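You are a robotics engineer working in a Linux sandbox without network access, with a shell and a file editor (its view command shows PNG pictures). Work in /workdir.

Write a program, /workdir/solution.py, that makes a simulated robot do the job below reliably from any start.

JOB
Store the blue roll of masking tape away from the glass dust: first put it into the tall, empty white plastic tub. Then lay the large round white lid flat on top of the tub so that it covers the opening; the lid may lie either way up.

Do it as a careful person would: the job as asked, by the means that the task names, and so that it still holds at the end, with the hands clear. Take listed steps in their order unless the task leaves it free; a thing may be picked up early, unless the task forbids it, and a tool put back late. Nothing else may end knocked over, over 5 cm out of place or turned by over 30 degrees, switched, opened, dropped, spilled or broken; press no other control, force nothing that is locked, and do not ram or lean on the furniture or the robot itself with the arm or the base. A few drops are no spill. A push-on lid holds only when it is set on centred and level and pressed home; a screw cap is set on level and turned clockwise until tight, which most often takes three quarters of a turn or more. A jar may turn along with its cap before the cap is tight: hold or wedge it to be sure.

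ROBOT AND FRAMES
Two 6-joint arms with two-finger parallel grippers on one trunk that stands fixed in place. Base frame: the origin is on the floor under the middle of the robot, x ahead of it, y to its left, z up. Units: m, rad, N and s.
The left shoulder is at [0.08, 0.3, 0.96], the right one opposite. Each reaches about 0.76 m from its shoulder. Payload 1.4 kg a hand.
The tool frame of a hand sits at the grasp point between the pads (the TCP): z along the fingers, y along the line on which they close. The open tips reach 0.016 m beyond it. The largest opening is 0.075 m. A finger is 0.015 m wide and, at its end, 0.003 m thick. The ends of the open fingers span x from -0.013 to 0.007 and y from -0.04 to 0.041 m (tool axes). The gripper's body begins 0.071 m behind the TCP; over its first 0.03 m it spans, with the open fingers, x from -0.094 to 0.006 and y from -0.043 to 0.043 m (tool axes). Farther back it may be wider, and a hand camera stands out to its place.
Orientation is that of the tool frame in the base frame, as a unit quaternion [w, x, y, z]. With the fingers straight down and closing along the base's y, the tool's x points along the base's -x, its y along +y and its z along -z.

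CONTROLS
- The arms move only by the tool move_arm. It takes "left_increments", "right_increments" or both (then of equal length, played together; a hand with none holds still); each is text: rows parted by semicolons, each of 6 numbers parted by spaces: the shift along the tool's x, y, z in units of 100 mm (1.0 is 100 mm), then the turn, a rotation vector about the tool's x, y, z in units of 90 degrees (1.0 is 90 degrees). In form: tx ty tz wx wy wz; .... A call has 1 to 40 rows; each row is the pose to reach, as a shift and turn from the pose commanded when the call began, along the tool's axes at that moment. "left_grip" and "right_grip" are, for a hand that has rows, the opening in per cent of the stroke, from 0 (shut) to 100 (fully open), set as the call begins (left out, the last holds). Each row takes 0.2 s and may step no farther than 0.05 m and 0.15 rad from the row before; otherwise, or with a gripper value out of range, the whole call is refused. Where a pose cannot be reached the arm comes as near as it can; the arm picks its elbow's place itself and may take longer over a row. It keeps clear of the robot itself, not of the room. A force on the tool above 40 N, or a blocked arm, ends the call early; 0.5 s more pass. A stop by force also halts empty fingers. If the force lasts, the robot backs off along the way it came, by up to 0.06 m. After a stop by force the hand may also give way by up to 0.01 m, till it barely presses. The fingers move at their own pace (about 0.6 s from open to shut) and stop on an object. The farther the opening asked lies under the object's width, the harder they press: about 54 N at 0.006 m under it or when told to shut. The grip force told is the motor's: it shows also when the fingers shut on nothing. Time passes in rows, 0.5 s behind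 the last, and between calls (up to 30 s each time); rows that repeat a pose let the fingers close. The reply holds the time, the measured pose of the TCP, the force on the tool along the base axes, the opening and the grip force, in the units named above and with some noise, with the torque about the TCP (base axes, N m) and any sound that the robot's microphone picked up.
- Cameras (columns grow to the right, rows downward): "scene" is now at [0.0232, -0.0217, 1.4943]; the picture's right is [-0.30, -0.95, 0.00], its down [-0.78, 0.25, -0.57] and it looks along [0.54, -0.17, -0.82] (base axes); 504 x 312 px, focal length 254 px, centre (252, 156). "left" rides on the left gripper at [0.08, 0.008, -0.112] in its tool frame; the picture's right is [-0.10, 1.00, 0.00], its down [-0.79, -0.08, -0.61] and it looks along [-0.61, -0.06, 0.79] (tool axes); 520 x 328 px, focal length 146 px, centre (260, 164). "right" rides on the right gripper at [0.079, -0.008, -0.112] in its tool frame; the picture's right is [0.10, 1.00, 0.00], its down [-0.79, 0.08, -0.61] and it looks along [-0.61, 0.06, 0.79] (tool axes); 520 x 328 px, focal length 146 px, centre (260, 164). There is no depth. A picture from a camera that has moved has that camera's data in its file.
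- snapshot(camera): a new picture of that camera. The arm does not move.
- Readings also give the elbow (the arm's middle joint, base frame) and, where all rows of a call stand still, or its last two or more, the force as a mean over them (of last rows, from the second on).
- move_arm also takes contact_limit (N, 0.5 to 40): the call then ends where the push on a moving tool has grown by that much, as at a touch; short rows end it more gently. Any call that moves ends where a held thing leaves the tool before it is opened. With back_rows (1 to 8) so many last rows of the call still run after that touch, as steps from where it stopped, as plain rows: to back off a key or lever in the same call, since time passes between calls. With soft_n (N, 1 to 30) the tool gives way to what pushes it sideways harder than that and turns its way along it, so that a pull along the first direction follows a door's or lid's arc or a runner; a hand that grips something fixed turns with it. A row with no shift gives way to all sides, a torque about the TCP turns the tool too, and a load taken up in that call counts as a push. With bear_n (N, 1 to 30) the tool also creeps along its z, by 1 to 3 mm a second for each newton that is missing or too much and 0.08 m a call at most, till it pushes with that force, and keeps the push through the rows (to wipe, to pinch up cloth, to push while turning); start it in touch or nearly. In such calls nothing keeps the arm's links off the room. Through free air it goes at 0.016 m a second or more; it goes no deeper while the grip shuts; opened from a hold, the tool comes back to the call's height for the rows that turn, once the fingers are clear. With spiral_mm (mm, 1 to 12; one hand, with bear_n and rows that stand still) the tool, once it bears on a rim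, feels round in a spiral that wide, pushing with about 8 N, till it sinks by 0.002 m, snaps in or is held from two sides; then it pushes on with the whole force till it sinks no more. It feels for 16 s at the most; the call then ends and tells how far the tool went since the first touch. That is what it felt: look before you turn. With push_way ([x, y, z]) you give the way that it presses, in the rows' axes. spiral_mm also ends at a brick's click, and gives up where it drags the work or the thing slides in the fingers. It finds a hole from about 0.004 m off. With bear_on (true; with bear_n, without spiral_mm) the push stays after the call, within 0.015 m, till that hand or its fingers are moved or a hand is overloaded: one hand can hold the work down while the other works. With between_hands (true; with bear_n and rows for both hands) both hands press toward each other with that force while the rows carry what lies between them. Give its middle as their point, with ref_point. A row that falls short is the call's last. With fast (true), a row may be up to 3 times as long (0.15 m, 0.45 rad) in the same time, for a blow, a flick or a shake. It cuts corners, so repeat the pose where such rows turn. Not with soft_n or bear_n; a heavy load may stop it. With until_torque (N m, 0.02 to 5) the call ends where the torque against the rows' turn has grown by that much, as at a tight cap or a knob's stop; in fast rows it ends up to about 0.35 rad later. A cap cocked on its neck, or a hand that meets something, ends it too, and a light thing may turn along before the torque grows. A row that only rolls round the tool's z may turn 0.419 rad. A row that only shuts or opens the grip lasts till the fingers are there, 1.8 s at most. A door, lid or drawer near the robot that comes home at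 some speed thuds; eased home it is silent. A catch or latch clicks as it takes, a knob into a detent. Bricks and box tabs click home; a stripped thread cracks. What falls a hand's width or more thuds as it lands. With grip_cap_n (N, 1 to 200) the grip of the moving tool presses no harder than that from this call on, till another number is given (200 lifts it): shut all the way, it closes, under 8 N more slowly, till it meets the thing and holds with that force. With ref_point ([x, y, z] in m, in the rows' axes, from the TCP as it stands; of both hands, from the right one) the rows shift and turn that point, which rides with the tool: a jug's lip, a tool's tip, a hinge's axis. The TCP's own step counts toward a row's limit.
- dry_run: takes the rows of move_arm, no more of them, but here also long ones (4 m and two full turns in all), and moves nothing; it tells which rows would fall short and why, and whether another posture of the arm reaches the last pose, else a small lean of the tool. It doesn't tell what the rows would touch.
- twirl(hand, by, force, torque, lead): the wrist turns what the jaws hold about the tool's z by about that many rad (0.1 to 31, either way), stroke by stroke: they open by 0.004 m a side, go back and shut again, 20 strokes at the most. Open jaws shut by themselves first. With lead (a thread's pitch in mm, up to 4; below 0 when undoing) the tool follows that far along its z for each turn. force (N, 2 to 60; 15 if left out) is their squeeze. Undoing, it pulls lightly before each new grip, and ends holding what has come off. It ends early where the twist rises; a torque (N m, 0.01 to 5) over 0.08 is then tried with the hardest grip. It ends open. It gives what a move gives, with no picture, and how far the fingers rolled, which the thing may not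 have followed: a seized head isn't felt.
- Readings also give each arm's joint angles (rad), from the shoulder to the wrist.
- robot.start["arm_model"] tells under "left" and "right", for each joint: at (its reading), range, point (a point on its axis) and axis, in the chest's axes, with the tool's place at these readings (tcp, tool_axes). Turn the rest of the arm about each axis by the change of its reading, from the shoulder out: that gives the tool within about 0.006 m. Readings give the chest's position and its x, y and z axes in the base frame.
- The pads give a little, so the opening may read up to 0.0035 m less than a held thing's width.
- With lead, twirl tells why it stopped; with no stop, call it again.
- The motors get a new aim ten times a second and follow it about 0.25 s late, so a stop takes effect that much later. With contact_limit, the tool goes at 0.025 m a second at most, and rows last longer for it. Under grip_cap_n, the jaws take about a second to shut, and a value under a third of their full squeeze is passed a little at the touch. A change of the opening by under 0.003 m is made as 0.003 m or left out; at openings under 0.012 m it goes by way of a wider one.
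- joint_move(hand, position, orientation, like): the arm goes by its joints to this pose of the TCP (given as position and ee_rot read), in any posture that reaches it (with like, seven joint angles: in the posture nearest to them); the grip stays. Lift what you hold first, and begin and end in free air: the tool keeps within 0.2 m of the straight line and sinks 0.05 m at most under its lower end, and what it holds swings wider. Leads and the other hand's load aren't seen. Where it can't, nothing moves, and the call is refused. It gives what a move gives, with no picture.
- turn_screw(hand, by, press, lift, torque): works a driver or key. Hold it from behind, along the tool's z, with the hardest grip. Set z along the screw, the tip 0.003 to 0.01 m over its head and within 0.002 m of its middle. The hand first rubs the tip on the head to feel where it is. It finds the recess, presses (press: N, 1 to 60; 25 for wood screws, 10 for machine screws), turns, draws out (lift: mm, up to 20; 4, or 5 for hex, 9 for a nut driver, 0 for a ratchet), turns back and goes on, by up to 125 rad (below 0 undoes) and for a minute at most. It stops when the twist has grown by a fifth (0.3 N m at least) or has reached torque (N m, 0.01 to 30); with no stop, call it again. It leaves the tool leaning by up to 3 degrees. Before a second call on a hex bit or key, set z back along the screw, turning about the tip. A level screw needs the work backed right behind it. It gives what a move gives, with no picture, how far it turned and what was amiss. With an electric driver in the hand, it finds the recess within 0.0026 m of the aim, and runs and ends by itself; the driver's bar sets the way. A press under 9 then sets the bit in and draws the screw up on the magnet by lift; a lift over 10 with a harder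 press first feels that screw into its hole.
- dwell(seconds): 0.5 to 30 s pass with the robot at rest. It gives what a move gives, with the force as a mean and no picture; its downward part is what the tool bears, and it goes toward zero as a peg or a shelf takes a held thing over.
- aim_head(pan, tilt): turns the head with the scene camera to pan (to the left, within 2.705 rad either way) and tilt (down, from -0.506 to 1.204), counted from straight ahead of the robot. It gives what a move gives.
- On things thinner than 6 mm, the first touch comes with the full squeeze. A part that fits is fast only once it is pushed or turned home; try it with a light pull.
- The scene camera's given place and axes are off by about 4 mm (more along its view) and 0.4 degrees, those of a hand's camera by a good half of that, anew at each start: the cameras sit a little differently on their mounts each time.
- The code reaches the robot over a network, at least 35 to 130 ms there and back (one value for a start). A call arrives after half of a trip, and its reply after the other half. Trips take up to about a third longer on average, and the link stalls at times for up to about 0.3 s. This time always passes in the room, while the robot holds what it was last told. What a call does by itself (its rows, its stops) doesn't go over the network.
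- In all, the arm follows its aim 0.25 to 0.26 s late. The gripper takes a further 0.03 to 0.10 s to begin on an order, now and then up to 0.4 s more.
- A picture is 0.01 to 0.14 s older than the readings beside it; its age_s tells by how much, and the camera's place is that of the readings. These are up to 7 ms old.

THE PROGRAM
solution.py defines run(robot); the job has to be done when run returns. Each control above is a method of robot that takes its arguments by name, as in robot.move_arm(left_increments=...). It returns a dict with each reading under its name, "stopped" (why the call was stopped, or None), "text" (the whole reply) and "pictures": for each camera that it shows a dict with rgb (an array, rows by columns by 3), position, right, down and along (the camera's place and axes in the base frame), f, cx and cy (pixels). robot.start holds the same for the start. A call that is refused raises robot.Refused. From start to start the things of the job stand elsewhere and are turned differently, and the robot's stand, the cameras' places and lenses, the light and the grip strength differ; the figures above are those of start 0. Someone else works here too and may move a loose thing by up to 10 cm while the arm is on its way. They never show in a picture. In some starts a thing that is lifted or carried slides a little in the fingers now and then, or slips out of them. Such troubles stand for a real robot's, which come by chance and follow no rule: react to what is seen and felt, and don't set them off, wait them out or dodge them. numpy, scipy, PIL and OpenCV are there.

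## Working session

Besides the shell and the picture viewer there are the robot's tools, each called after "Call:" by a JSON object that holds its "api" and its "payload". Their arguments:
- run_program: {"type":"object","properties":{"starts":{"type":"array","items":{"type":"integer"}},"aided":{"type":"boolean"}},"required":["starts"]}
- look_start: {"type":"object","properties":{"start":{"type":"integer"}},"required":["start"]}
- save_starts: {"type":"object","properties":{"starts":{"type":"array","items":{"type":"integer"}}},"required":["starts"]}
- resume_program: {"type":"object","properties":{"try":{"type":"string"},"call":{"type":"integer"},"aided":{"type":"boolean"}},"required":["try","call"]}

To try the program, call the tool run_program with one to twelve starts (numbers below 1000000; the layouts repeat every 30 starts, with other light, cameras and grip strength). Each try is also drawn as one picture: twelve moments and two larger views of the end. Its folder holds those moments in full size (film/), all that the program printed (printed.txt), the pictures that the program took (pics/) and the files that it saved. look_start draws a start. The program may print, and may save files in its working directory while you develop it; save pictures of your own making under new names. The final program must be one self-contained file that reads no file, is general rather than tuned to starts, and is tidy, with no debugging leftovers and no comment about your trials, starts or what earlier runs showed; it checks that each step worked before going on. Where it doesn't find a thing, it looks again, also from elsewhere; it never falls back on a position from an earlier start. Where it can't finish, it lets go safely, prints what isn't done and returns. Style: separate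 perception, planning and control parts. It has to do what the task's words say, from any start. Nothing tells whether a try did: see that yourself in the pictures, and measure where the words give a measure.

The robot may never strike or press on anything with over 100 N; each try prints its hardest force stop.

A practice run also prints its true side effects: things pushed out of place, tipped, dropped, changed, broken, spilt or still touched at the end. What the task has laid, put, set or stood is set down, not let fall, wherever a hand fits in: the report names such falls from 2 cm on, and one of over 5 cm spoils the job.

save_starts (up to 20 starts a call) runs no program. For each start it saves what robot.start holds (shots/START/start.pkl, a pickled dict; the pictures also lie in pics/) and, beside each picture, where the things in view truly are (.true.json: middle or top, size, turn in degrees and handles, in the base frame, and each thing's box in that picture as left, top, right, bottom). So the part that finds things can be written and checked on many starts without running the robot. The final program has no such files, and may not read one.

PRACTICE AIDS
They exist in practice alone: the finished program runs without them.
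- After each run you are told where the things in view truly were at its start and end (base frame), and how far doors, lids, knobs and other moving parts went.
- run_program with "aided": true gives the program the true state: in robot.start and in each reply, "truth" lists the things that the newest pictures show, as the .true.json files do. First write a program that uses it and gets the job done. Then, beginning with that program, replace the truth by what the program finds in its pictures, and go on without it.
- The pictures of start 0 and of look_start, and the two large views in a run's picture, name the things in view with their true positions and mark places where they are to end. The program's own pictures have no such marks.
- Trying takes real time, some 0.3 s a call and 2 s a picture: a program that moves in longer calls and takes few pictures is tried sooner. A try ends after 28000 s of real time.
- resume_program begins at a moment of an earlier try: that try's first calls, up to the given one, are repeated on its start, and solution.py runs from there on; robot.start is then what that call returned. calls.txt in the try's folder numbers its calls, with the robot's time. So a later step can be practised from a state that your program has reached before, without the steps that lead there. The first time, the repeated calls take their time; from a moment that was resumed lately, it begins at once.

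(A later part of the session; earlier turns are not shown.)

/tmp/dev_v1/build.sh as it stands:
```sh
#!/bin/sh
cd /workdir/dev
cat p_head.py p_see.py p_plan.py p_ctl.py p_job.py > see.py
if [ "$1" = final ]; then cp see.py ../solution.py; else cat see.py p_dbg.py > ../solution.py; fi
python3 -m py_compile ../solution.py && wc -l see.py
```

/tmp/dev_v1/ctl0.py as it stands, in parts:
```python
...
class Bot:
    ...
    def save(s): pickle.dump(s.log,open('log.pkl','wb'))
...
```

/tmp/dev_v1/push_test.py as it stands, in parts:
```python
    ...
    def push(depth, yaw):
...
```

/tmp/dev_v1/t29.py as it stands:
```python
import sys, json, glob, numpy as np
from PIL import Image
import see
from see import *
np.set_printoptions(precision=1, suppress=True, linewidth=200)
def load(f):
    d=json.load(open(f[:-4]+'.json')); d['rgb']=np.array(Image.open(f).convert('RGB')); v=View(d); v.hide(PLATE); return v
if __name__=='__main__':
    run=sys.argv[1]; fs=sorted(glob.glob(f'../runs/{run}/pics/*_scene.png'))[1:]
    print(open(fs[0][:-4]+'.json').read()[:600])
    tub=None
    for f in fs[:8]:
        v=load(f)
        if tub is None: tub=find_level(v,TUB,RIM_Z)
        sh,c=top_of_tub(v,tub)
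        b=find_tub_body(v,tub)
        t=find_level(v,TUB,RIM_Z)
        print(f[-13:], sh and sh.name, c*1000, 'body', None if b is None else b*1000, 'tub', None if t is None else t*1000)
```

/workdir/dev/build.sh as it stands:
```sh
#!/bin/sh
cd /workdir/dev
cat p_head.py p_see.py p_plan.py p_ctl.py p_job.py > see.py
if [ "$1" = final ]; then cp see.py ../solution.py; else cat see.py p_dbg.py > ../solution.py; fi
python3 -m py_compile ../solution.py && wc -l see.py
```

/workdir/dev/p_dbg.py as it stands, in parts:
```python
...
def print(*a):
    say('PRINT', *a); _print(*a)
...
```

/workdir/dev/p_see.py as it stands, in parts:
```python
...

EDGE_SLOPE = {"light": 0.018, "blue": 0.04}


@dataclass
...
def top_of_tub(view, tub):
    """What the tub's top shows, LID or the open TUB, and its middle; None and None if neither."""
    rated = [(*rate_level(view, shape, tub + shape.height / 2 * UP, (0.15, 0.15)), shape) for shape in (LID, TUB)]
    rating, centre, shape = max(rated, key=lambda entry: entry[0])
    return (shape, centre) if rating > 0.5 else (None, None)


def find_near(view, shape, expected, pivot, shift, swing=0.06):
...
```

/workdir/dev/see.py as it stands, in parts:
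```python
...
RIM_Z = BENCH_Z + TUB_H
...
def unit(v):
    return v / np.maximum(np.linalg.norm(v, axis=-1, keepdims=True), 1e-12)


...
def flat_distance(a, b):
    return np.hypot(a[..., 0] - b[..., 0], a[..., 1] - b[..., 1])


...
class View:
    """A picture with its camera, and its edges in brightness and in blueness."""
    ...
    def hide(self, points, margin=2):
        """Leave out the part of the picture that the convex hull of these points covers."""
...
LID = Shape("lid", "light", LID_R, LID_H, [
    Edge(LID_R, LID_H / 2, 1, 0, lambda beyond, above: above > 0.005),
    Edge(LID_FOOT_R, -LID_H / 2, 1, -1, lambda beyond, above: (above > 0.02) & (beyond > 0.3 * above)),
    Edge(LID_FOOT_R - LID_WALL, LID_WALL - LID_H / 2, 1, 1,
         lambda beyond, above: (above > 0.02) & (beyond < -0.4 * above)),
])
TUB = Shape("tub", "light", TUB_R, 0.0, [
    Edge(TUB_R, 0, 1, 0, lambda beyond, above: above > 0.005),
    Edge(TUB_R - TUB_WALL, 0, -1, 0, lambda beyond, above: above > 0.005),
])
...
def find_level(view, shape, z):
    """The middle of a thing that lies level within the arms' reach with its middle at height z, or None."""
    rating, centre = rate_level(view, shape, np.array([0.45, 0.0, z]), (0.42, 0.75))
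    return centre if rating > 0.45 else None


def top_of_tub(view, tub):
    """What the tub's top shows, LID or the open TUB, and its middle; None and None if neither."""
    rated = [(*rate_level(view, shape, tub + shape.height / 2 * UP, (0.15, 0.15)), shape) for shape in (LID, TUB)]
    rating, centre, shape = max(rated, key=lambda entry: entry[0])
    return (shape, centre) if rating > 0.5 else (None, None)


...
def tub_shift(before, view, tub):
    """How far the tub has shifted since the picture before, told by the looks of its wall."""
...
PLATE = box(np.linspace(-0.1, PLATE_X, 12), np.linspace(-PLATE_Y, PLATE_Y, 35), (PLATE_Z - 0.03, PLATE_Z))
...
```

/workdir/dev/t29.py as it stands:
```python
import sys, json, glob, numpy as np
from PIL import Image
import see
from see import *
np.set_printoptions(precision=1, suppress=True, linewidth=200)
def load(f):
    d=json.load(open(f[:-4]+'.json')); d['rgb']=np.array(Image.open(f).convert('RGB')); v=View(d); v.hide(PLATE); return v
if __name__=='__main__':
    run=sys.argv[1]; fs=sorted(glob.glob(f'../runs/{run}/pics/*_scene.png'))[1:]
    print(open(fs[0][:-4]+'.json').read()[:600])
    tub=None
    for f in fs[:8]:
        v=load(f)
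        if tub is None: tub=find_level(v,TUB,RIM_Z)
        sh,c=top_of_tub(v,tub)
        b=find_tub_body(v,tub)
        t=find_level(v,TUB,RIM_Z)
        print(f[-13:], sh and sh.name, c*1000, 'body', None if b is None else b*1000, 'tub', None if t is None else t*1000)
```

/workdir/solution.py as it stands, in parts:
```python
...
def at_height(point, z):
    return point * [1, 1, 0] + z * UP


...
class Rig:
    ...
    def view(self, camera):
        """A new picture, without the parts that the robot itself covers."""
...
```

Call:
{"api": "run_program", "payload": {"starts": [551,612,643,674,705,736,767,798,829,860,891,922], "aided": false}}

```text
start 551: the program ran to its end; ended at 158 s after 81 calls; force stops 0; side effects: none; picture: runs/019_start551/film.png
truly, at the start (base frame, m): masking tape middle [0.473, 0.119, 0.752], turned 66.0 degrees; kiln wash tub middle [0.469, -0.425, 0.865], turned 44.0 degrees; kiln wash tub lid middle [0.482, -0.124, 0.749], turned -94.0 degrees; marker pen middle [0.5, 0.32, 0.749], turned -90.0 degrees; ultraviolet hand lamp middle [0.655, -0.177, 0.754], turned -90.0 degrees; coral base on its handle middle [0.674, 0.391, 0.767], turned -90.0 degrees; spark lighter middle [0.655, 0.058, 0.75], turned -90.0 degrees; lighter button middle [0.655, 0.087, 0.761], slid to -0.0 (shut 0.0, open 0.006); lid middle [0.735, -0.295, 0.81], turned -90.0 degrees; lid middle [0.75, -0.23, 0.81], turned -90.0 degrees; coral frit jar middle [0.735, -0.295, 0.776], turned -90.0 degrees; cobalt frit jar middle [0.75, -0.23, 0.776], turned -90.0 degrees; quench jar middle [0.725, -0.38, 0.79], turned -90.0 degrees; glass mashing tweezers middle [0.7, 0.075, 0.748], turned -90.0 degrees; tungsten pick middle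 [0.745, 0.09, 0.747], turned -90.0 degrees; hood fan switch middle [0.615, 0.64, 0.777], turned to 0.0 degrees (shut 0.0, open 90.0)
truly, at the end (base frame, m): masking tape middle [0.464, -0.443, 0.8], turned 63.0 degrees; kiln wash tub middle [0.469, -0.425, 0.865], turned 44.0 degrees; kiln wash tub lid middle [0.472, -0.426, 0.999], turned -128.0 degrees
truly, parts that move: lighter button slides from 0 (shut) to 6 (open) mm: -0 at the start, -0 to -0 on the way, -0 at the end; hood fan switch turns from 0 (shut) to 90 (open) degrees: 0 at the start, 0 to 0 on the way, 0 at the end; tweezer arm turns from 0 (shut) to 5 (open) degrees: -0 at the start, -0 to -0 on the way, -0 at the end; kiln rod flap turns from 0 (shut) to 120 (open) degrees: -0 at the start, -0 to -0 on the way, -0 at the end; kiln door turns from 0 (shut) to 92 (open) degrees: 0 at the start, 0 to 0 on the way, 0 at the end; ultraviolet lamp slider slides from 0 (shut) to 8 (open) mm: -0 at the start, -0 to -0 on the way, -0 at the end
Setback: the tape has moved.
Done: the tape is in the tub and the lid covers it.

start 612: the program ran to its end; ended at 172 s after 82 calls; force stops 0; side effects: none; picture: runs/019_start612/film.png
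truly, at the start (base frame, m): masking tape middle [0.475, 0.172, 0.752], turned -126.0 degrees; kiln wash tub middle [0.526, -0.332, 0.865], turned 71.0 degrees; kiln wash tub lid middle [0.522, -0.052, 0.749], turned 18.0 degrees; marker pen middle [0.55, 0.37, 0.749], turned -90.0 degrees; coral base on its handle middle [0.724, 0.441, 0.767], turned -90.0 degrees; spark lighter middle [0.705, 0.108, 0.75], turned -90.0 degrees; lighter button middle [0.705, 0.137, 0.761], slid to -0.0 (shut 0.0, open 0.006); glass mashing tweezers middle [0.75, 0.125, 0.748], turned -90.0 degrees; tweezer arm middle [0.762, 0.103, 0.748], turned to -0.0 degrees (shut 0.0, open 5.0); tungsten pick middle [0.795, 0.14, 0.747], turned -90.0 degrees
truly, at the end (base frame, m): masking tape middle [0.548, -0.34, 0.756], turned 59.0 degrees; kiln wash tub middle [0.527, -0.332, 0.865], turned 71.0 degrees; kiln wash tub lid middle [0.527, -0.331, 0.999], turned 8.0 degrees
truly, parts that move: lighter button slides from 0 (shut) to 6 (open) mm: -0 at the start, -0 to -0 on the way, -0 at the end; tweezer arm turns from 0 (shut) to 5 (open) degrees: -0 at the start, -0 to -0 on the way, -0 at the end; kiln rod flap turns from 0 (shut) to 120 (open) degrees: -0 at the start, -0 to -0 on the way, -0 at the end; kiln door turns from 0 (shut) to 92 (open) degrees: 0 at the start, 0 to 0 on the way, 0 at the end; ultraviolet lamp slider slides from 0 (shut) to 8 (open) mm: -0 at the start, -0 to -0 on the way, -0 at the end
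Setback: the tape isn't where it was.
Done: the tape is in the tub and the lid covers it.

start 643: the program ran to its end; ended at 144 s after 71 calls; force stops 0; side effects: none; picture: runs/019_start643/film.png
truly, at the start (base frame, m): masking tape middle [0.61, 0.186, 0.752], turned 180.0 degrees; kiln wash tub middle [0.522, -0.427, 0.865], turned -52.0 degrees; kiln wash tub lid middle [0.537, -0.088, 0.749], turned 77.0 degrees; marker pen middle [0.55, 0.37, 0.749], turned -90.0 degrees; coral base on its handle middle [0.724, 0.441, 0.767], turned -90.0 degrees; spark lighter middle [0.705, 0.108, 0.75], turned -90.0 degrees; lighter button middle [0.705, 0.137, 0.761], slid to -0.0 (shut 0.0, open 0.006); glass mashing tweezers middle [0.75, 0.125, 0.748], turned -90.0 degrees; tweezer arm middle [0.762, 0.103, 0.748], turned to -0.0 degrees (shut 0.0, open 5.0); tungsten pick middle [0.795, 0.14, 0.747], turned -90.0 degrees
truly, at the end (base frame, m): masking tape middle [0.529, -0.424, 0.756], turned -179.0 degrees; kiln wash tub middle [0.521, -0.427, 0.865], turned -52.0 degrees; kiln wash tub lid middle [0.524, -0.429, 0.999], turned 33.0 degrees
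truly, parts that move: lighter button slides from 0 (shut) to 6 (open) mm: -0 at the start, -0 to -0 on the way, -0 at the end; tweezer arm turns from 0 (shut) to 5 (open) degrees: -0 at the start, -0 to -0 on the way, -0 at the end; ultraviolet lamp slider slides from 0 (shut) to 8 (open) mm: -0 at the start, -0 to -0 on the way, -0 at the end; kiln door turns from 0 (shut) to 92 (open) degrees: 0 at the start, 0 to 0 on the way, 0 at the end; kiln rod flap turns from 0 (shut) to 120 (open) degrees: -0 at the start, -0 to -0 on the way, -0 at the end; top drawer slides from 0 (shut) to 290 (open) mm: 0 at the start, 0 to 0 on the way, 0 at the end
Done: the tape is in the tub and the lid covers it.

start 674: the program ran to its end; ended at 142 s after 72 calls; force stops 0; side effects: none; picture: runs/019_start674/film.png
truly, at the start (base frame, m): masking tape middle [0.559, 0.217, 0.752], turned -15.0 degrees; kiln wash tub middle [0.442, -0.307, 0.865], turned -92.0 degrees; kiln wash tub lid middle [0.478, -0.023, 0.749], turned 71.0 degrees; marker pen middle [0.5, 0.37, 0.749], turned -90.0 degrees; coral base on its handle middle [0.674, 0.441, 0.767], turned -90.0 degrees; spark lighter middle [0.655, 0.108, 0.75], turned -90.0 degrees; lighter button middle [0.655, 0.137, 0.761], slid to -0.0 (shut 0.0, open 0.006); ultraviolet hand lamp middle [0.655, -0.127, 0.754], turned -90.0 degrees; quench jar middle [0.725, -0.33, 0.79], turned -90.0 degrees; lid middle [0.735, -0.245, 0.81], turned -90.0 degrees; scrap glass tin middle [0.7, -0.435, 0.77], turned -90.0 degrees; coral frit jar middle [0.735, -0.245, 0.776], turned -90.0 degrees; glass mashing tweezers middle [0.7, 0.125, 0.748], turned -90.0 degrees; lid middle [0.75, -0.18, 0.81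], turned -90.0 degrees; cobalt frit jar middle [0.75, -0.18, 0.776], turned -90.0 degrees; tungsten pick middle [0.745, 0.14, 0.747], turned -90.0 degrees
truly, at the end (base frame, m): masking tape middle [0.444, -0.326, 0.8], turned -102.0 degrees; kiln wash tub middle [0.442, -0.307, 0.865], turned -92.0 degrees; kiln wash tub lid middle [0.443, -0.306, 0.999], turned 61.0 degrees
truly, parts that move: lighter button slides from 0 (shut) to 6 (open) mm: -0 at the start, -0 to -0 on the way, -0 at the end; tweezer arm turns from 0 (shut) to 5 (open) degrees: -0 at the start, -0 to -0 on the way, -0 at the end; ultraviolet lamp slider slides from 0 (shut) to 8 (open) mm: -0 at the start, -0 to -0 on the way, -0 at the end
Done: the tape is in the tub and the lid covers it.

start 705: the program ran to its end; ended at 143 s after 72 calls; force stops 0; side effects: none; picture: runs/019_start705/film.png
truly, at the start (base frame, m): masking tape middle [0.548, 0.297, 0.752], turned -123.0 degrees; kiln wash tub middle [0.563, -0.271, 0.865], turned 24.0 degrees; kiln wash tub lid middle [0.608, 0.058, 0.749], turned -8.0 degrees; marker pen middle [0.6, 0.47, 0.749], turned -90.0 degrees; lighter button middle [0.755, 0.237, 0.761], slid to -0.0 (shut 0.0, open 0.006); spark lighter middle [0.755, 0.208, 0.75], turned -90.0 degrees; glass mashing tweezers middle [0.8, 0.225, 0.748], turned -90.0 degrees; coral base on its handle middle [0.774, 0.541, 0.767], turned -90.0 degrees; tweezer arm middle [0.812, 0.203, 0.748], turned to -0.0 degrees (shut 0.0, open 5.0)
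truly, at the end (base frame, m): masking tape middle [0.581, -0.266, 0.8], turned 110.0 degrees; kiln wash tub middle [0.563, -0.271, 0.865], turned 24.0 degrees; kiln wash tub lid middle [0.565, -0.271, 0.999], turned -11.0 degrees
truly, parts that move: lighter button slides from 0 (shut) to 6 (open) mm: -0 at the start, -0 to -0 on the way, -0 at the end; tweezer arm turns from 0 (shut) to 5 (open) degrees: -0 at the start, -0 to -0 on the way, -0 at the end; ultraviolet lamp slider slides from 0 (shut) to 8 (open) mm: -0 at the start, -0 to -0 on the way, -0 at the end; kiln door turns from 0 (shut) to 92 (open) degrees: 0 at the start, 0 to 0 on the way, 0 at the end; kiln rod flap turns from 0 (shut) to 120 (open) degrees: -0 at the start, -0 to -0 on the way, -0 at the end
Done: the tape is in the tub and the lid covers it.

start 736: the program ran to its end; ended at 140 s after 71 calls; force stops 0; side effects: none; picture: runs/019_start736/film.png
truly, at the start (base frame, m): masking tape middle [0.511, 0.176, 0.752], turned 93.0 degrees; kiln wash tub middle [0.531, -0.453, 0.865], turned 50.0 degrees; kiln wash tub lid middle [0.562, -0.037, 0.749], turned -88.0 degrees; marker pen middle [0.55, 0.32, 0.749], turned -90.0 degrees; ultraviolet hand lamp middle [0.705, -0.177, 0.754], turned -90.0 degrees; coral base on its handle middle [0.724, 0.391, 0.767], turned -90.0 degrees; spark lighter middle [0.705, 0.058, 0.75], turned -90.0 degrees; lid middle [0.785, -0.295, 0.81], turned -90.0 degrees; lighter button middle [0.705, 0.087, 0.761], slid to -0.0 (shut 0.0, open 0.006); quench jar middle [0.775, -0.38, 0.79], turned -90.0 degrees; coral frit jar middle [0.785, -0.295, 0.776], turned -90.0 degrees; lid middle [0.8, -0.23, 0.81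], turned -90.0 degrees; scrap glass tin middle [0.75, -0.485, 0.77], turned -90.0 degrees; cobalt frit jar middle [0.8, -0.23, 0.776], turned -90.0 degrees; glass mashing tweezers middle [0.75, 0.075, 0.748], turned -90.0 degrees; hood fan switch middle [0.665, 0.64, 0.777], turned to 0.0 degrees (shut 0.0, open 90.0)
truly, at the end (base frame, m): masking tape middle [0.538, -0.477, 0.8], turned 91.0 degrees; kiln wash tub middle [0.531, -0.453, 0.865], turned 50.0 degrees; kiln wash tub lid middle [0.529, -0.453, 0.999], turned -153.0 degrees
truly, parts that move: lighter button slides from 0 (shut) to 6 (open) mm: -0 at the start, -0 to -0 on the way, -0 at the end; hood fan switch turns from 0 (shut) to 90 (open) degrees: 0 at the start, 0 to 0 on the way, 0 at the end; tweezer arm turns from 0 (shut) to 5 (open) degrees: -0 at the start, -0 to -0 on the way, -0 at the end; ultraviolet lamp slider slides from 0 (shut) to 8 (open) mm: -0 at the start, -0 to -0 on the way, -0 at the end; kiln door turns from 0 (shut) to 92 (open) degrees: 0 at the start, 0 to 0 on the way, 0 at the end; kiln rod flap turns from 0 (shut) to 120 (open) degrees: -0 at the start, -0 to -0 on the way, -0 at the end; top drawer slides from 0 (shut) to 290 (open) mm: 0 at the start, 0 to 0 on the way, 0 at the end
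Done: the tape is in the tub and the lid covers it.

start 767: the program ran to its end; ended at 138 s after 72 calls; force stops 0; side effects: none; picture: runs/019_start767/film.png
truly, at the start (base frame, m): masking tape middle [0.472, 0.343, 0.752], turned -82.0 degrees; kiln wash tub middle [0.526, -0.272, 0.865], turned 86.0 degrees; kiln wash tub lid middle [0.532, 0.106, 0.749], turned -120.0 degrees; marker pen middle [0.55, 0.52, 0.749], turned -90.0 degrees; lighter button middle [0.705, 0.287, 0.761], slid to -0.0 (shut 0.0, open 0.006); spark lighter middle [0.705, 0.258, 0.75], turned -90.0 degrees; glass mashing tweezers middle [0.75, 0.275, 0.748], turned -90.0 degrees; tweezer arm middle [0.762, 0.253, 0.748], turned to -0.0 degrees (shut 0.0, open 5.0); tungsten pick middle [0.795, 0.29, 0.747], turned -90.0 degrees; coral base on its handle middle [0.724, 0.591, 0.767], turned -90.0 degrees; sponge middle [0.504, -0.473, 0.549]; ultraviolet hand lamp middle [0.705, 0.023, 0.754], turned -90.0 degrees; graphite reamer middle [0.825, 0.288, 0.749], turned -90.0 degrees
truly, at the end (base frame, m): masking tape middle [0.528, -0.295, 0.8], turned -94.0 degrees; kiln wash tub middle [0.526, -0.272, 0.865], turned 86.0 degrees; kiln wash tub lid middle [0.526, -0.272, 0.999], turned -148.0 degrees
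truly, parts that move: lighter button slides from 0 (shut) to 6 (open) mm: -0 at the start, -0 to -0 on the way, -0 at the end; tweezer arm turns from 0 (shut) to 5 (open) degrees: -0 at the start, -0 to -0 on the way, -0 at the end; ultraviolet lamp slider slides from 0 (shut) to 8 (open) mm: -0 at the start, -0 to -0 on the way, -0 at the end; kiln door turns from 0 (shut) to 92 (open) degrees: 0 at the start, 0 to 0 on the way, 0 at the end; kiln rod flap turns from 0 (shut) to 120 (open) degrees: -0 at the start, -0 to -0 on the way, -0 at the end; top drawer slides from 0 (shut) to 290 (open) mm: 0 at the start, 0 to 0 on the way, 0 at the end
Done: the tape is in the tub and the lid covers it.

start 798: the program ran to its end; ended at 135 s after 71 calls; force stops 0; side effects: none; picture: runs/019_start798/film.png
truly, at the start (base frame, m): masking tape middle [0.424, 0.173, 0.752], turned -70.0 degrees; kiln wash tub middle [0.511, -0.384, 0.865], turned 172.0 degrees; kiln wash tub lid middle [0.476, -0.088, 0.749], turned -122.0 degrees; marker pen middle [0.5, 0.37, 0.749], turned -90.0 degrees; coral base on its handle middle [0.674, 0.441, 0.767], turned -90.0 degrees; spark lighter middle [0.655, 0.108, 0.75], turned -90.0 degrees; lighter button middle [0.655, 0.137, 0.761], slid to -0.0 (shut 0.0, open 0.006); glass mashing tweezers middle [0.7, 0.125, 0.748], turned -90.0 degrees; tungsten pick middle [0.745, 0.14, 0.747], turned -90.0 degrees; tweezer arm middle [0.712, 0.103, 0.748], turned to -0.0 degrees (shut 0.0, open 5.0); ultraviolet hand lamp middle [0.655, -0.127, 0.754], turned -90.0 degrees; graphite reamer middle [0.775, 0.138, 0.749], turned -90.0 degrees; quench jar middle [0.725, -0.33, 0.79], turned -90.0 degrees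; scrap glass tin middle [0.7, -0.435, 0.77], turned -90.0 degrees; lid middle [0.735, -0.245, 0.81], turned -90.0 degrees; coral frit jar middle [0.735, -0.245, 0.776], turned -90.0 degrees
truly, at the end (base frame, m): masking tape middle [0.488, -0.395, 0.756], turned -136.0 degrees; kiln wash tub middle [0.512, -0.384, 0.865], turned 172.0 degrees; kiln wash tub lid middle [0.512, -0.386, 0.999], turned -106.0 degrees
truly, parts that move: lighter button slides from 0 (shut) to 6 (open) mm: -0 at the start, -0 to -0 on the way, -0 at the end; tweezer arm turns from 0 (shut) to 5 (open) degrees: -0 at the start, -0 to -0 on the way, -0 at the end; kiln door turns from 0 (shut) to 92 (open) degrees: 0 at the start, 0 to 0 on the way, 0 at the end; kiln rod flap turns from 0 (shut) to 120 (open) degrees: -0 at the start, -0 to -0 on the way, -0 at the end
Done: the tape is in the tub and the lid covers it.

start 829: the program ran to its end; ended at 190 s after 95 calls; force stops 0; side effects: none; picture: runs/019_start829/film.png
truly, at the start (base frame, m): masking tape middle [0.272, 0.211, 0.752], turned -118.0 degrees; kiln wash tub middle [0.617, -0.154, 0.865], turned -70.0 degrees; kiln wash tub lid middle [0.445, 0.049, 0.749], turned -45.0 degrees; lighter button middle [0.437, 0.277, 0.761], slid to -0.0 (shut 0.0, open 0.006); spark lighter middle [0.458, 0.256, 0.75], turned -45.0 degrees; glass mashing tweezers middle [0.477, 0.301, 0.748], turned -45.0 degrees; tweezer arm middle [0.501, 0.294, 0.748], turned to -0.0 degrees (shut 0.0, open 5.0); tungsten pick middle [0.499, 0.343, 0.747], turned -45.0 degrees; graphite reamer middle [0.521, 0.362, 0.749], turned -45.0 degrees; coral base on its handle middle [0.235, 0.505, 0.767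], turned -45.0 degrees; graphite paddle middle [0.582, 0.373, 0.75], turned -45.0 degrees; marker pen middle [0.163, 0.332, 0.749], turned -45.0 degrees; blue wave on its handle middle [0.429, 0.518, 0.77], turned 46.0 degrees; ultraviolet hand lamp middle [0.624, 0.09, 0.754], turned -45.0 degrees; frit dish middle [0.693, 0.205, 0.753], turned -45.0 degrees; green turtle on its handle middle [0.399, 0.604, 0.748], turned 45.0 degrees
truly, at the end (base frame, m): masking tape middle [0.632, -0.161, 0.756], turned -124.0 degrees; kiln wash tub middle [0.618, -0.154, 0.865], turned -70.0 degrees; kiln wash tub lid middle [0.612, -0.153, 0.999], turned -61.0 degrees; coral base on its handle middle [0.235, 0.505, 0.767], turned -45.0 degrees; clear glass tube middle [0.297, 0.692, 0.766], turned 45.0 degrees; marker pen middle [0.163, 0.332, 0.749], turned -45.0 degrees; thin clear rod middle [0.276, 0.714, 0.761], turned 45.0 degrees; luminescent green rod middle [0.258, 0.739, 0.761], turned 45.0 degrees; rod rack middle [0.244, 0.746, 0.753], turned -45.0 degrees; blue wave on its handle middle [0.429, 0.518, 0.77], turned 46.0 degrees; green turtle on its handle middle [0.399, 0.604, 0.748], turned 45.0 degrees
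truly, parts that move: lighter button slides from 0 (shut) to 6 (open) mm: -0 at the start, -0 to -0 on the way, -0 at the end; tweezer arm turns from 0 (shut) to 5 (open) degrees: -0 at the start, -0 to -0 on the way, -0 at the end; ultraviolet lamp slider slides from 0 (shut) to 8 (open) mm: -0 at the start, -0 to -0 on the way, -0 at the end; hood fan switch turns from 0 (shut) to 90 (open) degrees: 0 at the start, 0 to 0 on the way, 0 at the end
Setback: the tape isn't where it was.
Setback: the tape left the left hand.
Done: the tape is in the tub and the lid covers it.

start 860: the program ran to its end; ended at 163 s after 81 calls; force stops 0; side effects: none; picture: runs/019_start860/film.png
truly, at the start (base frame, m): masking tape middle [0.553, 0.19, 0.752], turned -1.0 degrees; kiln wash tub middle [0.565, -0.359, 0.865], turned -78.0 degrees; kiln wash tub lid middle [0.521, -0.089, 0.749], turned -3.0 degrees; marker pen middle [0.55, 0.37, 0.749], turned -90.0 degrees; coral base on its handle middle [0.724, 0.441, 0.767], turned -90.0 degrees; spark lighter middle [0.705, 0.108, 0.75], turned -90.0 degrees; lighter button middle [0.705, 0.137, 0.761], slid to -0.0 (shut 0.0, open 0.006); glass mashing tweezers middle [0.75, 0.125, 0.748], turned -90.0 degrees; tweezer arm middle [0.762, 0.103, 0.748], turned to -0.0 degrees (shut 0.0, open 5.0); tungsten pick middle [0.795, 0.14, 0.747], turned -90.0 degrees
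truly, at the end (base frame, m): masking tape middle [0.59, -0.358, 0.8], turned -88.0 degrees; kiln wash tub middle [0.565, -0.359, 0.865], turned -78.0 degrees; kiln wash tub lid middle [0.563, -0.357, 0.999], turned 7.0 degrees
truly, parts that move: lighter button slides from 0 (shut) to 6 (open) mm: -0 at the start, -0 to -0 on the way, -0 at the end; tweezer arm turns from 0 (shut) to 5 (open) degrees: -0 at the start, -0 to -0 on the way, -0 at the end; ultraviolet lamp slider slides from 0 (shut) to 8 (open) mm: -0 at the start, -0 to -0 on the way, -0 at the end; kiln door turns from 0 (shut) to 92 (open) degrees: 0 at the start, 0 to 0 on the way, 0 at the end; kiln rod flap turns from 0 (shut) to 120 (open) degrees: -0 at the start, -0 to -0 on the way, -0 at the end
Setback: the tape isn't where it was.
Done: the tape is in the tub and the lid covers it.

start 891: the program ran to its end; ended at 138 s after 70 calls; force stops 0; side effects: none; picture: runs/019_start891/film.png
truly, at the start (base frame, m): masking tape middle [0.222, 0.477, 0.752], turned 121.0 degrees; kiln wash tub middle [0.593, 0.046, 0.865], turned 90.0 degrees; kiln wash tub lid middle [0.351, 0.273, 0.749], turned 58.0 degrees; coral base on its handle middle [0.129, 0.753, 0.767], turned -45.0 degrees; spark lighter middle [0.352, 0.504, 0.75], turned -45.0 degrees; marker pen middle [0.057, 0.58, 0.749], turned -45.0 degrees; lighter button middle [0.331, 0.525, 0.761], slid to -0.0 (shut 0.0, open 0.006); tungsten pick middle [0.392, 0.59, 0.747], turned -45.0 degrees; glass mashing tweezers middle [0.371, 0.548, 0.748], turned -45.0 degrees; graphite reamer middle [0.415, 0.61, 0.749], turned -45.0 degrees; tweezer arm middle [0.395, 0.541, 0.748], turned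 to -0.0 degrees (shut 0.0, open 5.0); blue wave on its handle middle [0.323, 0.766, 0.77], turned 46.0 degrees; graphite paddle middle [0.476, 0.62, 0.75], turned -45.0 degrees; green turtle on its handle middle [0.293, 0.851, 0.748], turned 45.0 degrees; clear glass tube middle [0.191, 0.94, 0.766], turned 45.0 degrees; thin clear rod middle [0.17, 0.961, 0.761], turned 45.0 degrees
truly, at the end (base frame, m): kiln wash tub middle [0.596, 0.046, 0.865], turned 90.0 degrees; kiln wash tub lid middle [0.597, 0.045, 0.999], turned -49.0 degrees; coral base on its handle middle [0.129, 0.753, 0.767], turned -45.0 degrees; lighter button middle [0.331, 0.525, 0.761], slid to -0.0 (shut 0.0, open 0.006); spark lighter middle [0.352, 0.504, 0.75], turned -45.0 degrees; glass mashing tweezers middle [0.371, 0.548, 0.748], turned -45.0 degrees; tungsten pick middle [0.392, 0.59, 0.747], turned -45.0 degrees; tweezer arm middle [0.395, 0.541, 0.748], turned to -0.0 degrees (shut 0.0, open 5.0); graphite reamer middle [0.415, 0.61, 0.749], turned -45.0 degrees
truly, parts that move: lighter button slides from 0 (shut) to 6 (open) mm: -0 at the start, -0 to -0 on the way, -0 at the end; tweezer arm turns from 0 (shut) to 5 (open) degrees: -0 at the start, -0 to -0 on the way, -0 at the end; ultraviolet lamp slider slides from 0 (shut) to 8 (open) mm: -0 at the start, -0 to -0 on the way, -0 at the end; kiln door turns from 0 (shut) to 92 (open) degrees: 0 at the start, 0 to 0 on the way, 0 at the end; kiln rod flap turns from 0 (shut) to 120 (open) degrees: -0 at the start, -0 to -0 on the way, -0 at the end
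Setback: the lid left the left hand.
Done: the tape is in the tub and the lid covers it.

start 922: the program ran to its end; ended at 269 s after 148 calls; force stops 0; side effects: none; picture: runs/019_start922/film.png
truly, at the start (base frame, m): masking tape middle [0.555, 0.135, 0.752], turned 160.0 degrees; kiln wash tub middle [0.443, -0.474, 0.865], turned -1.0 degrees; kiln wash tub lid middle [0.501, -0.108, 0.749], turned 11.0 degrees; marker pen middle [0.5, 0.32, 0.749], turned -90.0 degrees; coral base on its handle middle [0.674, 0.391, 0.767], turned -90.0 degrees; ultraviolet hand lamp middle [0.655, -0.177, 0.754], turned -90.0 degrees; lid middle [0.735, -0.295, 0.81], turned -90.0 degrees; spark lighter middle [0.655, 0.058, 0.75], turned -90.0 degrees; quench jar middle [0.725, -0.38, 0.79], turned -90.0 degrees; lighter button middle [0.655, 0.087, 0.761], slid to -0.0 (shut 0.0, open 0.006); coral frit jar middle [0.735, -0.295, 0.776], turned -90.0 degrees; lid middle [0.75, -0.23, 0.81], turned -90.0 degrees; scrap glass tin middle [0.7, -0.485, 0.77], turned -90.0 degrees; cobalt frit jar middle [0.75, -0.23, 0.776], turned -90.0 degrees; glass mashing tweezers middle [0.7, 0.075, 0.748], turned -90.0 degrees; tungsten pick middle [0.745, 0.09, 0.747], turned -90.0 degrees
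truly, at the end (base frame, m): masking tape middle [0.44, -0.498, 0.8], turned 53.0 degrees; kiln wash tub middle [0.443, -0.474, 0.865], turned -1.0 degrees; kiln wash tub lid middle [0.445, -0.473, 0.999], turned -52.0 degrees
truly, parts that move: lighter button slides from 0 (shut) to 6 (open) mm: -0 at the start, -0 to -0 on the way, -0 at the end; tweezer arm turns from 0 (shut) to 5 (open) degrees: -0 at the start, -0 to -0 on the way, -0 at the end; ultraviolet lamp slider slides from 0 (shut) to 8 (open) mm: -0 at the start, -0 to -0 on the way, -0 at the end; kiln rod flap turns from 0 (shut) to 120 (open) degrees: -0 at the start, -0 to -0 on the way, -0 at the end; kiln door turns from 0 (shut) to 92 (open) degrees: 0 at the start, 0 to 0 on the way, 0 at the end; top drawer slides from 0 (shut) to 290 (open) mm: 0 at the start, 0 to 0 on the way, 0 at the end
Setback: the tape left the left hand.
Setback: the lid left the right hand.
Setback: the lid left the right hand.
Setback: the lid left the right hand.
Done: the tape is in the tub and the lid covers it.
```

```bash
cd /workdir; md5sum solution.py runs/019_start891/solution.py; for s in 829 891 922; do echo == $s; cat runs/019_start$s/printed.txt; ls runs/019_start$s/pics | grep png | tr '\n' ' '; echo; done; grep -v move_arm runs/019_start891/calls.txt | tr '\n' ';'
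```

```text
f75aab5592ca7d2346fe8b5c8182dacf  solution.py
f75aab5592ca7d2346fe8b5c8182dacf  runs/019_start891/solution.py
== 829
Setback: the tape isn't where it was.
Setback: the tape left the left hand.
Done: the tape is in the tub and the lid covers it.
000_left.png 000_right.png 000_scene.png 010_scene.png 014_left.png 016_left.png 023_scene.png 027_left.png 029_left.png 031_left.png 040_scene.png 044_left.png 046_left.png 048_left.png 054_left.png 061_right.png 064_right.png 066_right.png 076_right.png 078_right.png 080_right.png 086_right.png 089_scene.png 093_right.png 095_right.png 097_right.png 103_right.png 105_right.png 107_right.png 110_right.png 116_scene.png 
== 891
Setback: the lid left the left hand.
Done: the tape is in the tub and the lid covers it.
000_left.png 000_right.png 000_scene.png 010_scene.png 014_left.png 016_left.png 018_left.png 024_left.png 027_left.png 029_left.png 032_left.png 039_left.png 042_scene.png 046_left.png 048_left.png 050_left.png 059_scene.png 063_left.png 065_left.png 067_left.png 073_left.png 076_left.png 078_left.png 080_left.png 087_scene.png 
== 922
Setback: the tape left the left hand.
Setback: the lid left the right hand.
Setback: the lid left the right hand.
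Setback: the lid left the right hand.
Done: the tape is in the tub and the lid covers it.
000_left.png 000_right.png 000_scene.png 010_scene.png 014_left.png 016_left.png 018_left.png 027_scene.png 031_left.png 033_left.png 035_left.png 041_left.png 048_right.png 051_right.png 053_right.png 065_right.png 067_right.png 069_right.png 076_right.png 079_scene.png 083_right.png 085_right.png 087_right.png 096_scene.png 100_right.png 102_right.png 104_right.png 112_scene.png 115_right.png 118_right.png 120_right.png 128_scene.png 131_right.png 134_right.png 136_right.png 141_right.png 143_right.png 146_right.png 148_right.png 153_scene.png 156_right.png 158_right.png 160_right.png 166_right.png 168_right.png 170_right.png 175_scene.png 
7 17.0 s aim_head;8 17.1 s snapshot;11 23.6 s snapshot;13 26.1 s snapshot;15 27.7 s snapshot;20 34.1 s snapshot;22 40.9 s snapshot;24 43.7 s snapshot;26 46.3 s snapshot;31 65.6 s snapshot;33 73.3 s snapshot;36 80.5 s snapshot;38 82.8 s snapshot;40 84.3 s snapshot;47 96.3 s snapshot;50 104.0 s snapshot;52 106.3 s snapshot;54 107.8 s snapshot;59 113.9 s snapshot;61 120.5 s snapshot;63 123.8 s snapshot;65 126.0 s snapshot;70 138.4 s snapshot;
```

View /workdir/runs/019_start891/film.png

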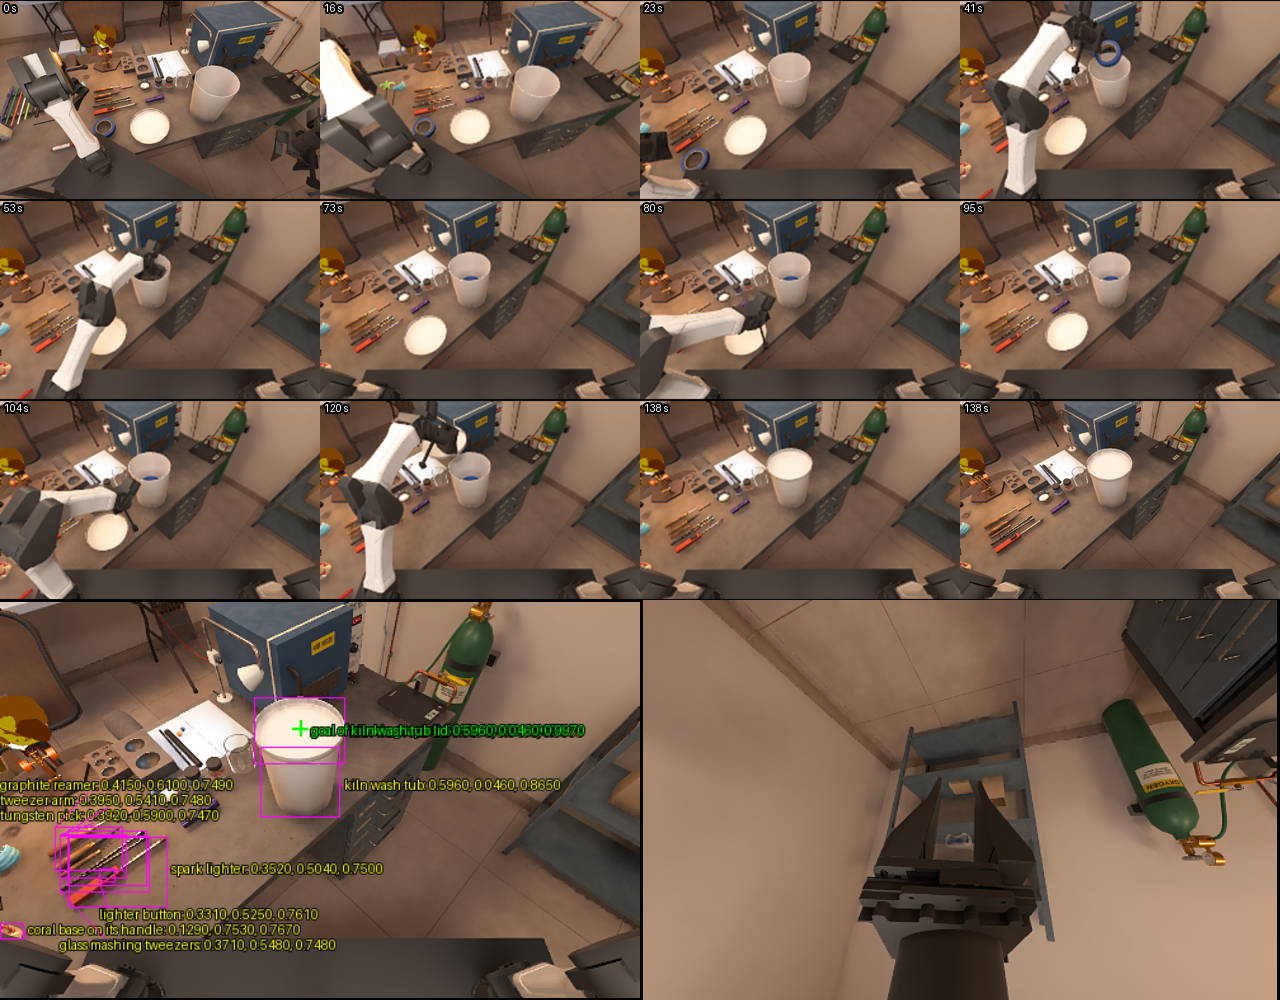

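View /workdir/runs/019_start829/film.png

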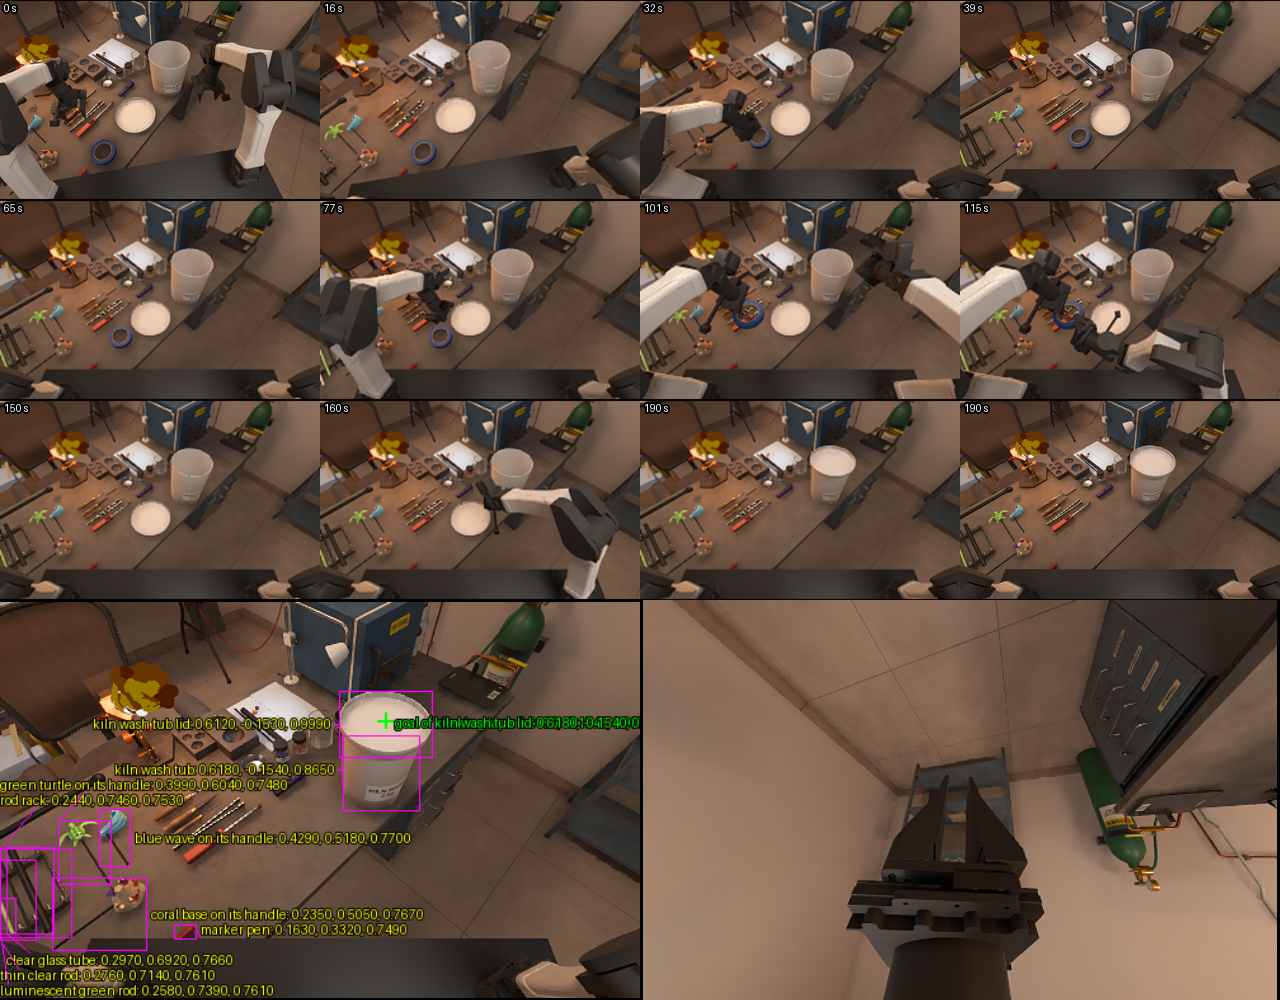

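View /workdir/runs/019_start922/film.png

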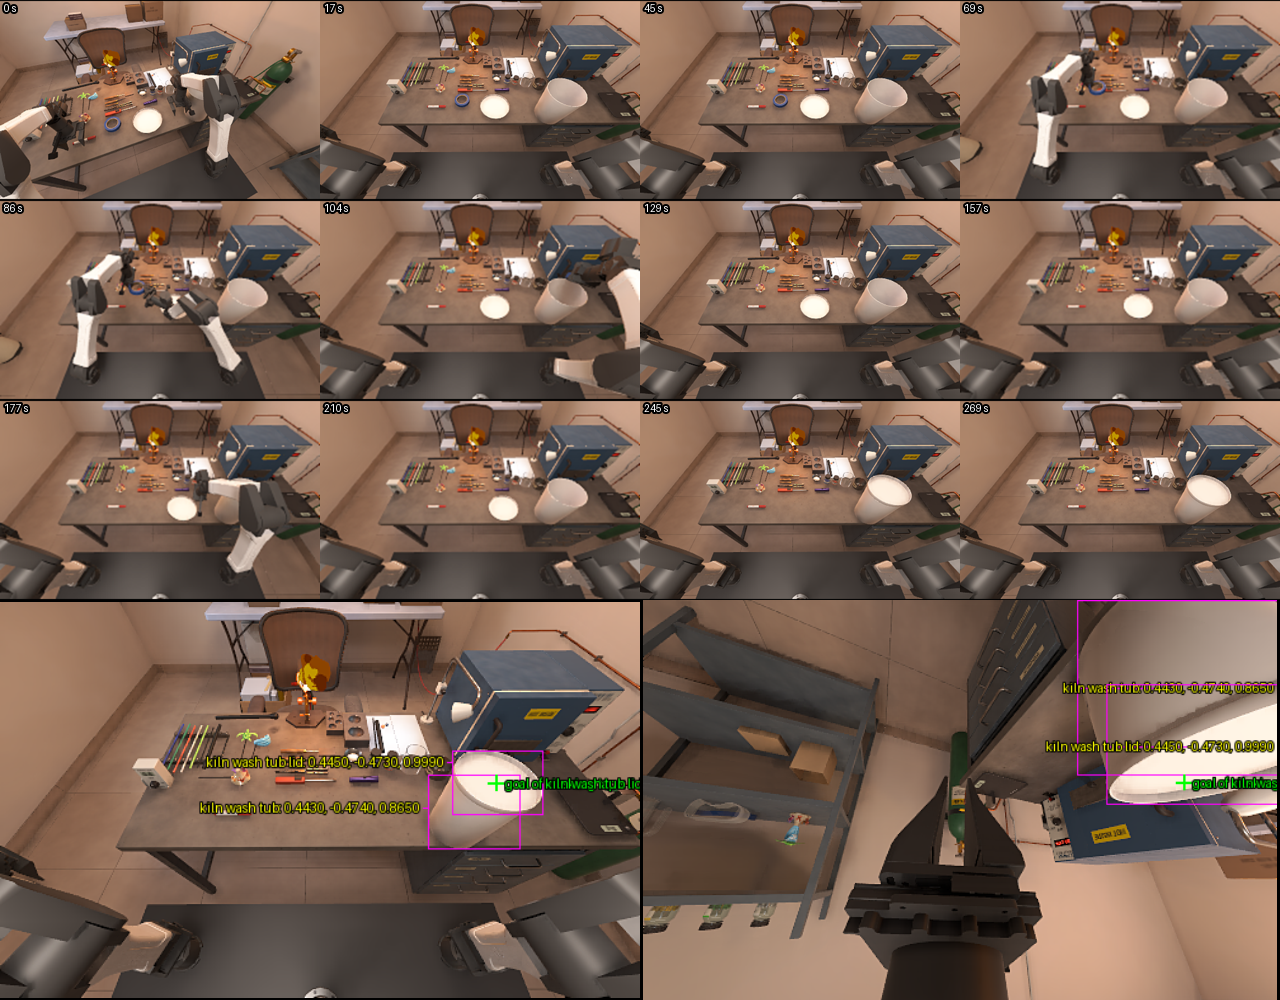

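```bash
cd /workdir/dev; cat > t35.py <<'E'
from t29 import *
import pickle, os
from multiprocessing import Pool
def mk(p):
    v=View(p); v.hide(PLATE); return v
def one(d):
    if os.path.exists(d+'/log.pkl'):
        L=pickle.load(open(d+'/log.pkl','rb')); L=L[1] if isinstance(L,tuple) else L
        seq=[(e['pic'],{t['name']:t['centre'] for t in e['truth'] or []}) for e in L if isinstance(e,dict) and e.get('kind')=='pic' and e['camera']=='scene']
    elif os.path.exists(d+'/push.pkl'): seq=pickle.load(open(d+'/push.pkl','rb'))
    else: return []
    a=None; out=[]
    for p,t in seq:
        if 'kiln wash tub' not in t or 'kiln wash tub lid' not in t or abs(p['along'][1])>0.1: continue
        v=mk(p); T=np.array(t['kiln wash tub']); Ld=np.array(t['kiln wash tub lid'])
        if Ld[2]<0.8:
            tub=find_level(v,TUB,RIM_Z)
            if tub is not None: a=(v,tub,T)
        elif a and abs(Ld[2]-0.999)<0.002 and len(out)<2:
            sh,c=top_of_tub(v,a[1])
            if sh is not LID: continue
            s=tub_shift(a[0],v,a[1]); e=((c-a[1]-s)-(Ld-T))[:2]*1000
            u=unit((c-v.position)[:2]); 
            out.append([e@u, e@[-u[1],u[0]], np.degrees(np.arctan2(u[1],u[0])), flat_distance(c,v.position), v.focal, *((Ld-T)[:2]*1000)])
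    return out
if __name__=='__main__':
    with Pool(2) as P: R=np.array(sum(P.map(one,sorted(glob.glob('../runs/0[01]*'))),[]))
    np.save('/tmp/bias.npy',R); np.set_printoptions(precision=2)
    print(len(R),'along/across mean',R[:,:2].mean(0),'sd',R[:,:2].std(0),'min',R[:,:2].min(0),'max',R[:,:2].max(0))
    for lo,hi in ((-60,-40),(-40,-30),(-30,-20),(-20,20)):
        m=(R[:,2]>lo)&(R[:,2]<=hi); print(lo,hi,m.sum(),R[m,:2].mean(0))
    print('corr with distance, focal',np.corrcoef(R[:,0],R[:,3])[0,1],np.corrcoef(R[:,0],R[:,4])[0,1])
    for d in ('019_start829','019_start922','019_start643'):
        fs=sorted(glob.glob(f'../runs/{d}/pics/*_scene.png'))[1:]
        for f in fs:
            v=load(f); t=find_level(v,TUB,RIM_Z)
            if t is not None and top_of_tub(v,t)[0] is TUB: a,tub=v,t
            else: print(d,f[-13:],(top_of_tub(v,tub)[1]-tub-tub_shift(a,v,tub))[:2]*1000)
E
python3 t35.py
```

```text
72 along/across mean [ 1.75 -0.16] sd [0.64 0.49] min [ 0.34 -1.64] max [3.9  0.88]
-60 -40 11 [1.8 0.1]
-40 -30 37 [ 1.73 -0.16]
-30 -20 11 [ 1.74 -0.4 ]
-20 20 13 [ 1.79 -0.17]
corr with distance, focal 0.07589543918761005 -0.18458922952721574
019_start829 116_scene.png [-4.72  0.53]
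019_start922 153_scene.png [ 5.23 -4.17]
019_start922 175_scene.png [ 3.66 -0.77]
019_start643 091_scene.png [ 3.7  -3.13]
```

```bash
cd /workdir/dev; cp ../solution.py /tmp/solution_v2.py; python3 - <<'E'
s=open('p_see.py').read()
s=s.replace('''EDGE_SLOPE = {"light": 0.018, "blue": 0.04}
''','''EDGE_SLOPE = {"light": 0.018, "blue": 0.04}
LID_SEEMS_FARTHER = 0.0018      # than the tub's rim at the same place, as their edges blur differently
''')
s=s.replace('''    rating, centre, shape = max(rated, key=lambda entry: entry[0])
''','''    rating, centre, shape = max(rated, key=lambda entry: entry[0])
    if shape is LID:
        centre = centre - LID_SEEMS_FARTHER * unit(at_height(centre - view.position, 0))
''')
open('p_see.py','w').write(s)
E
./build.sh
```

```text
1299 see.py
```

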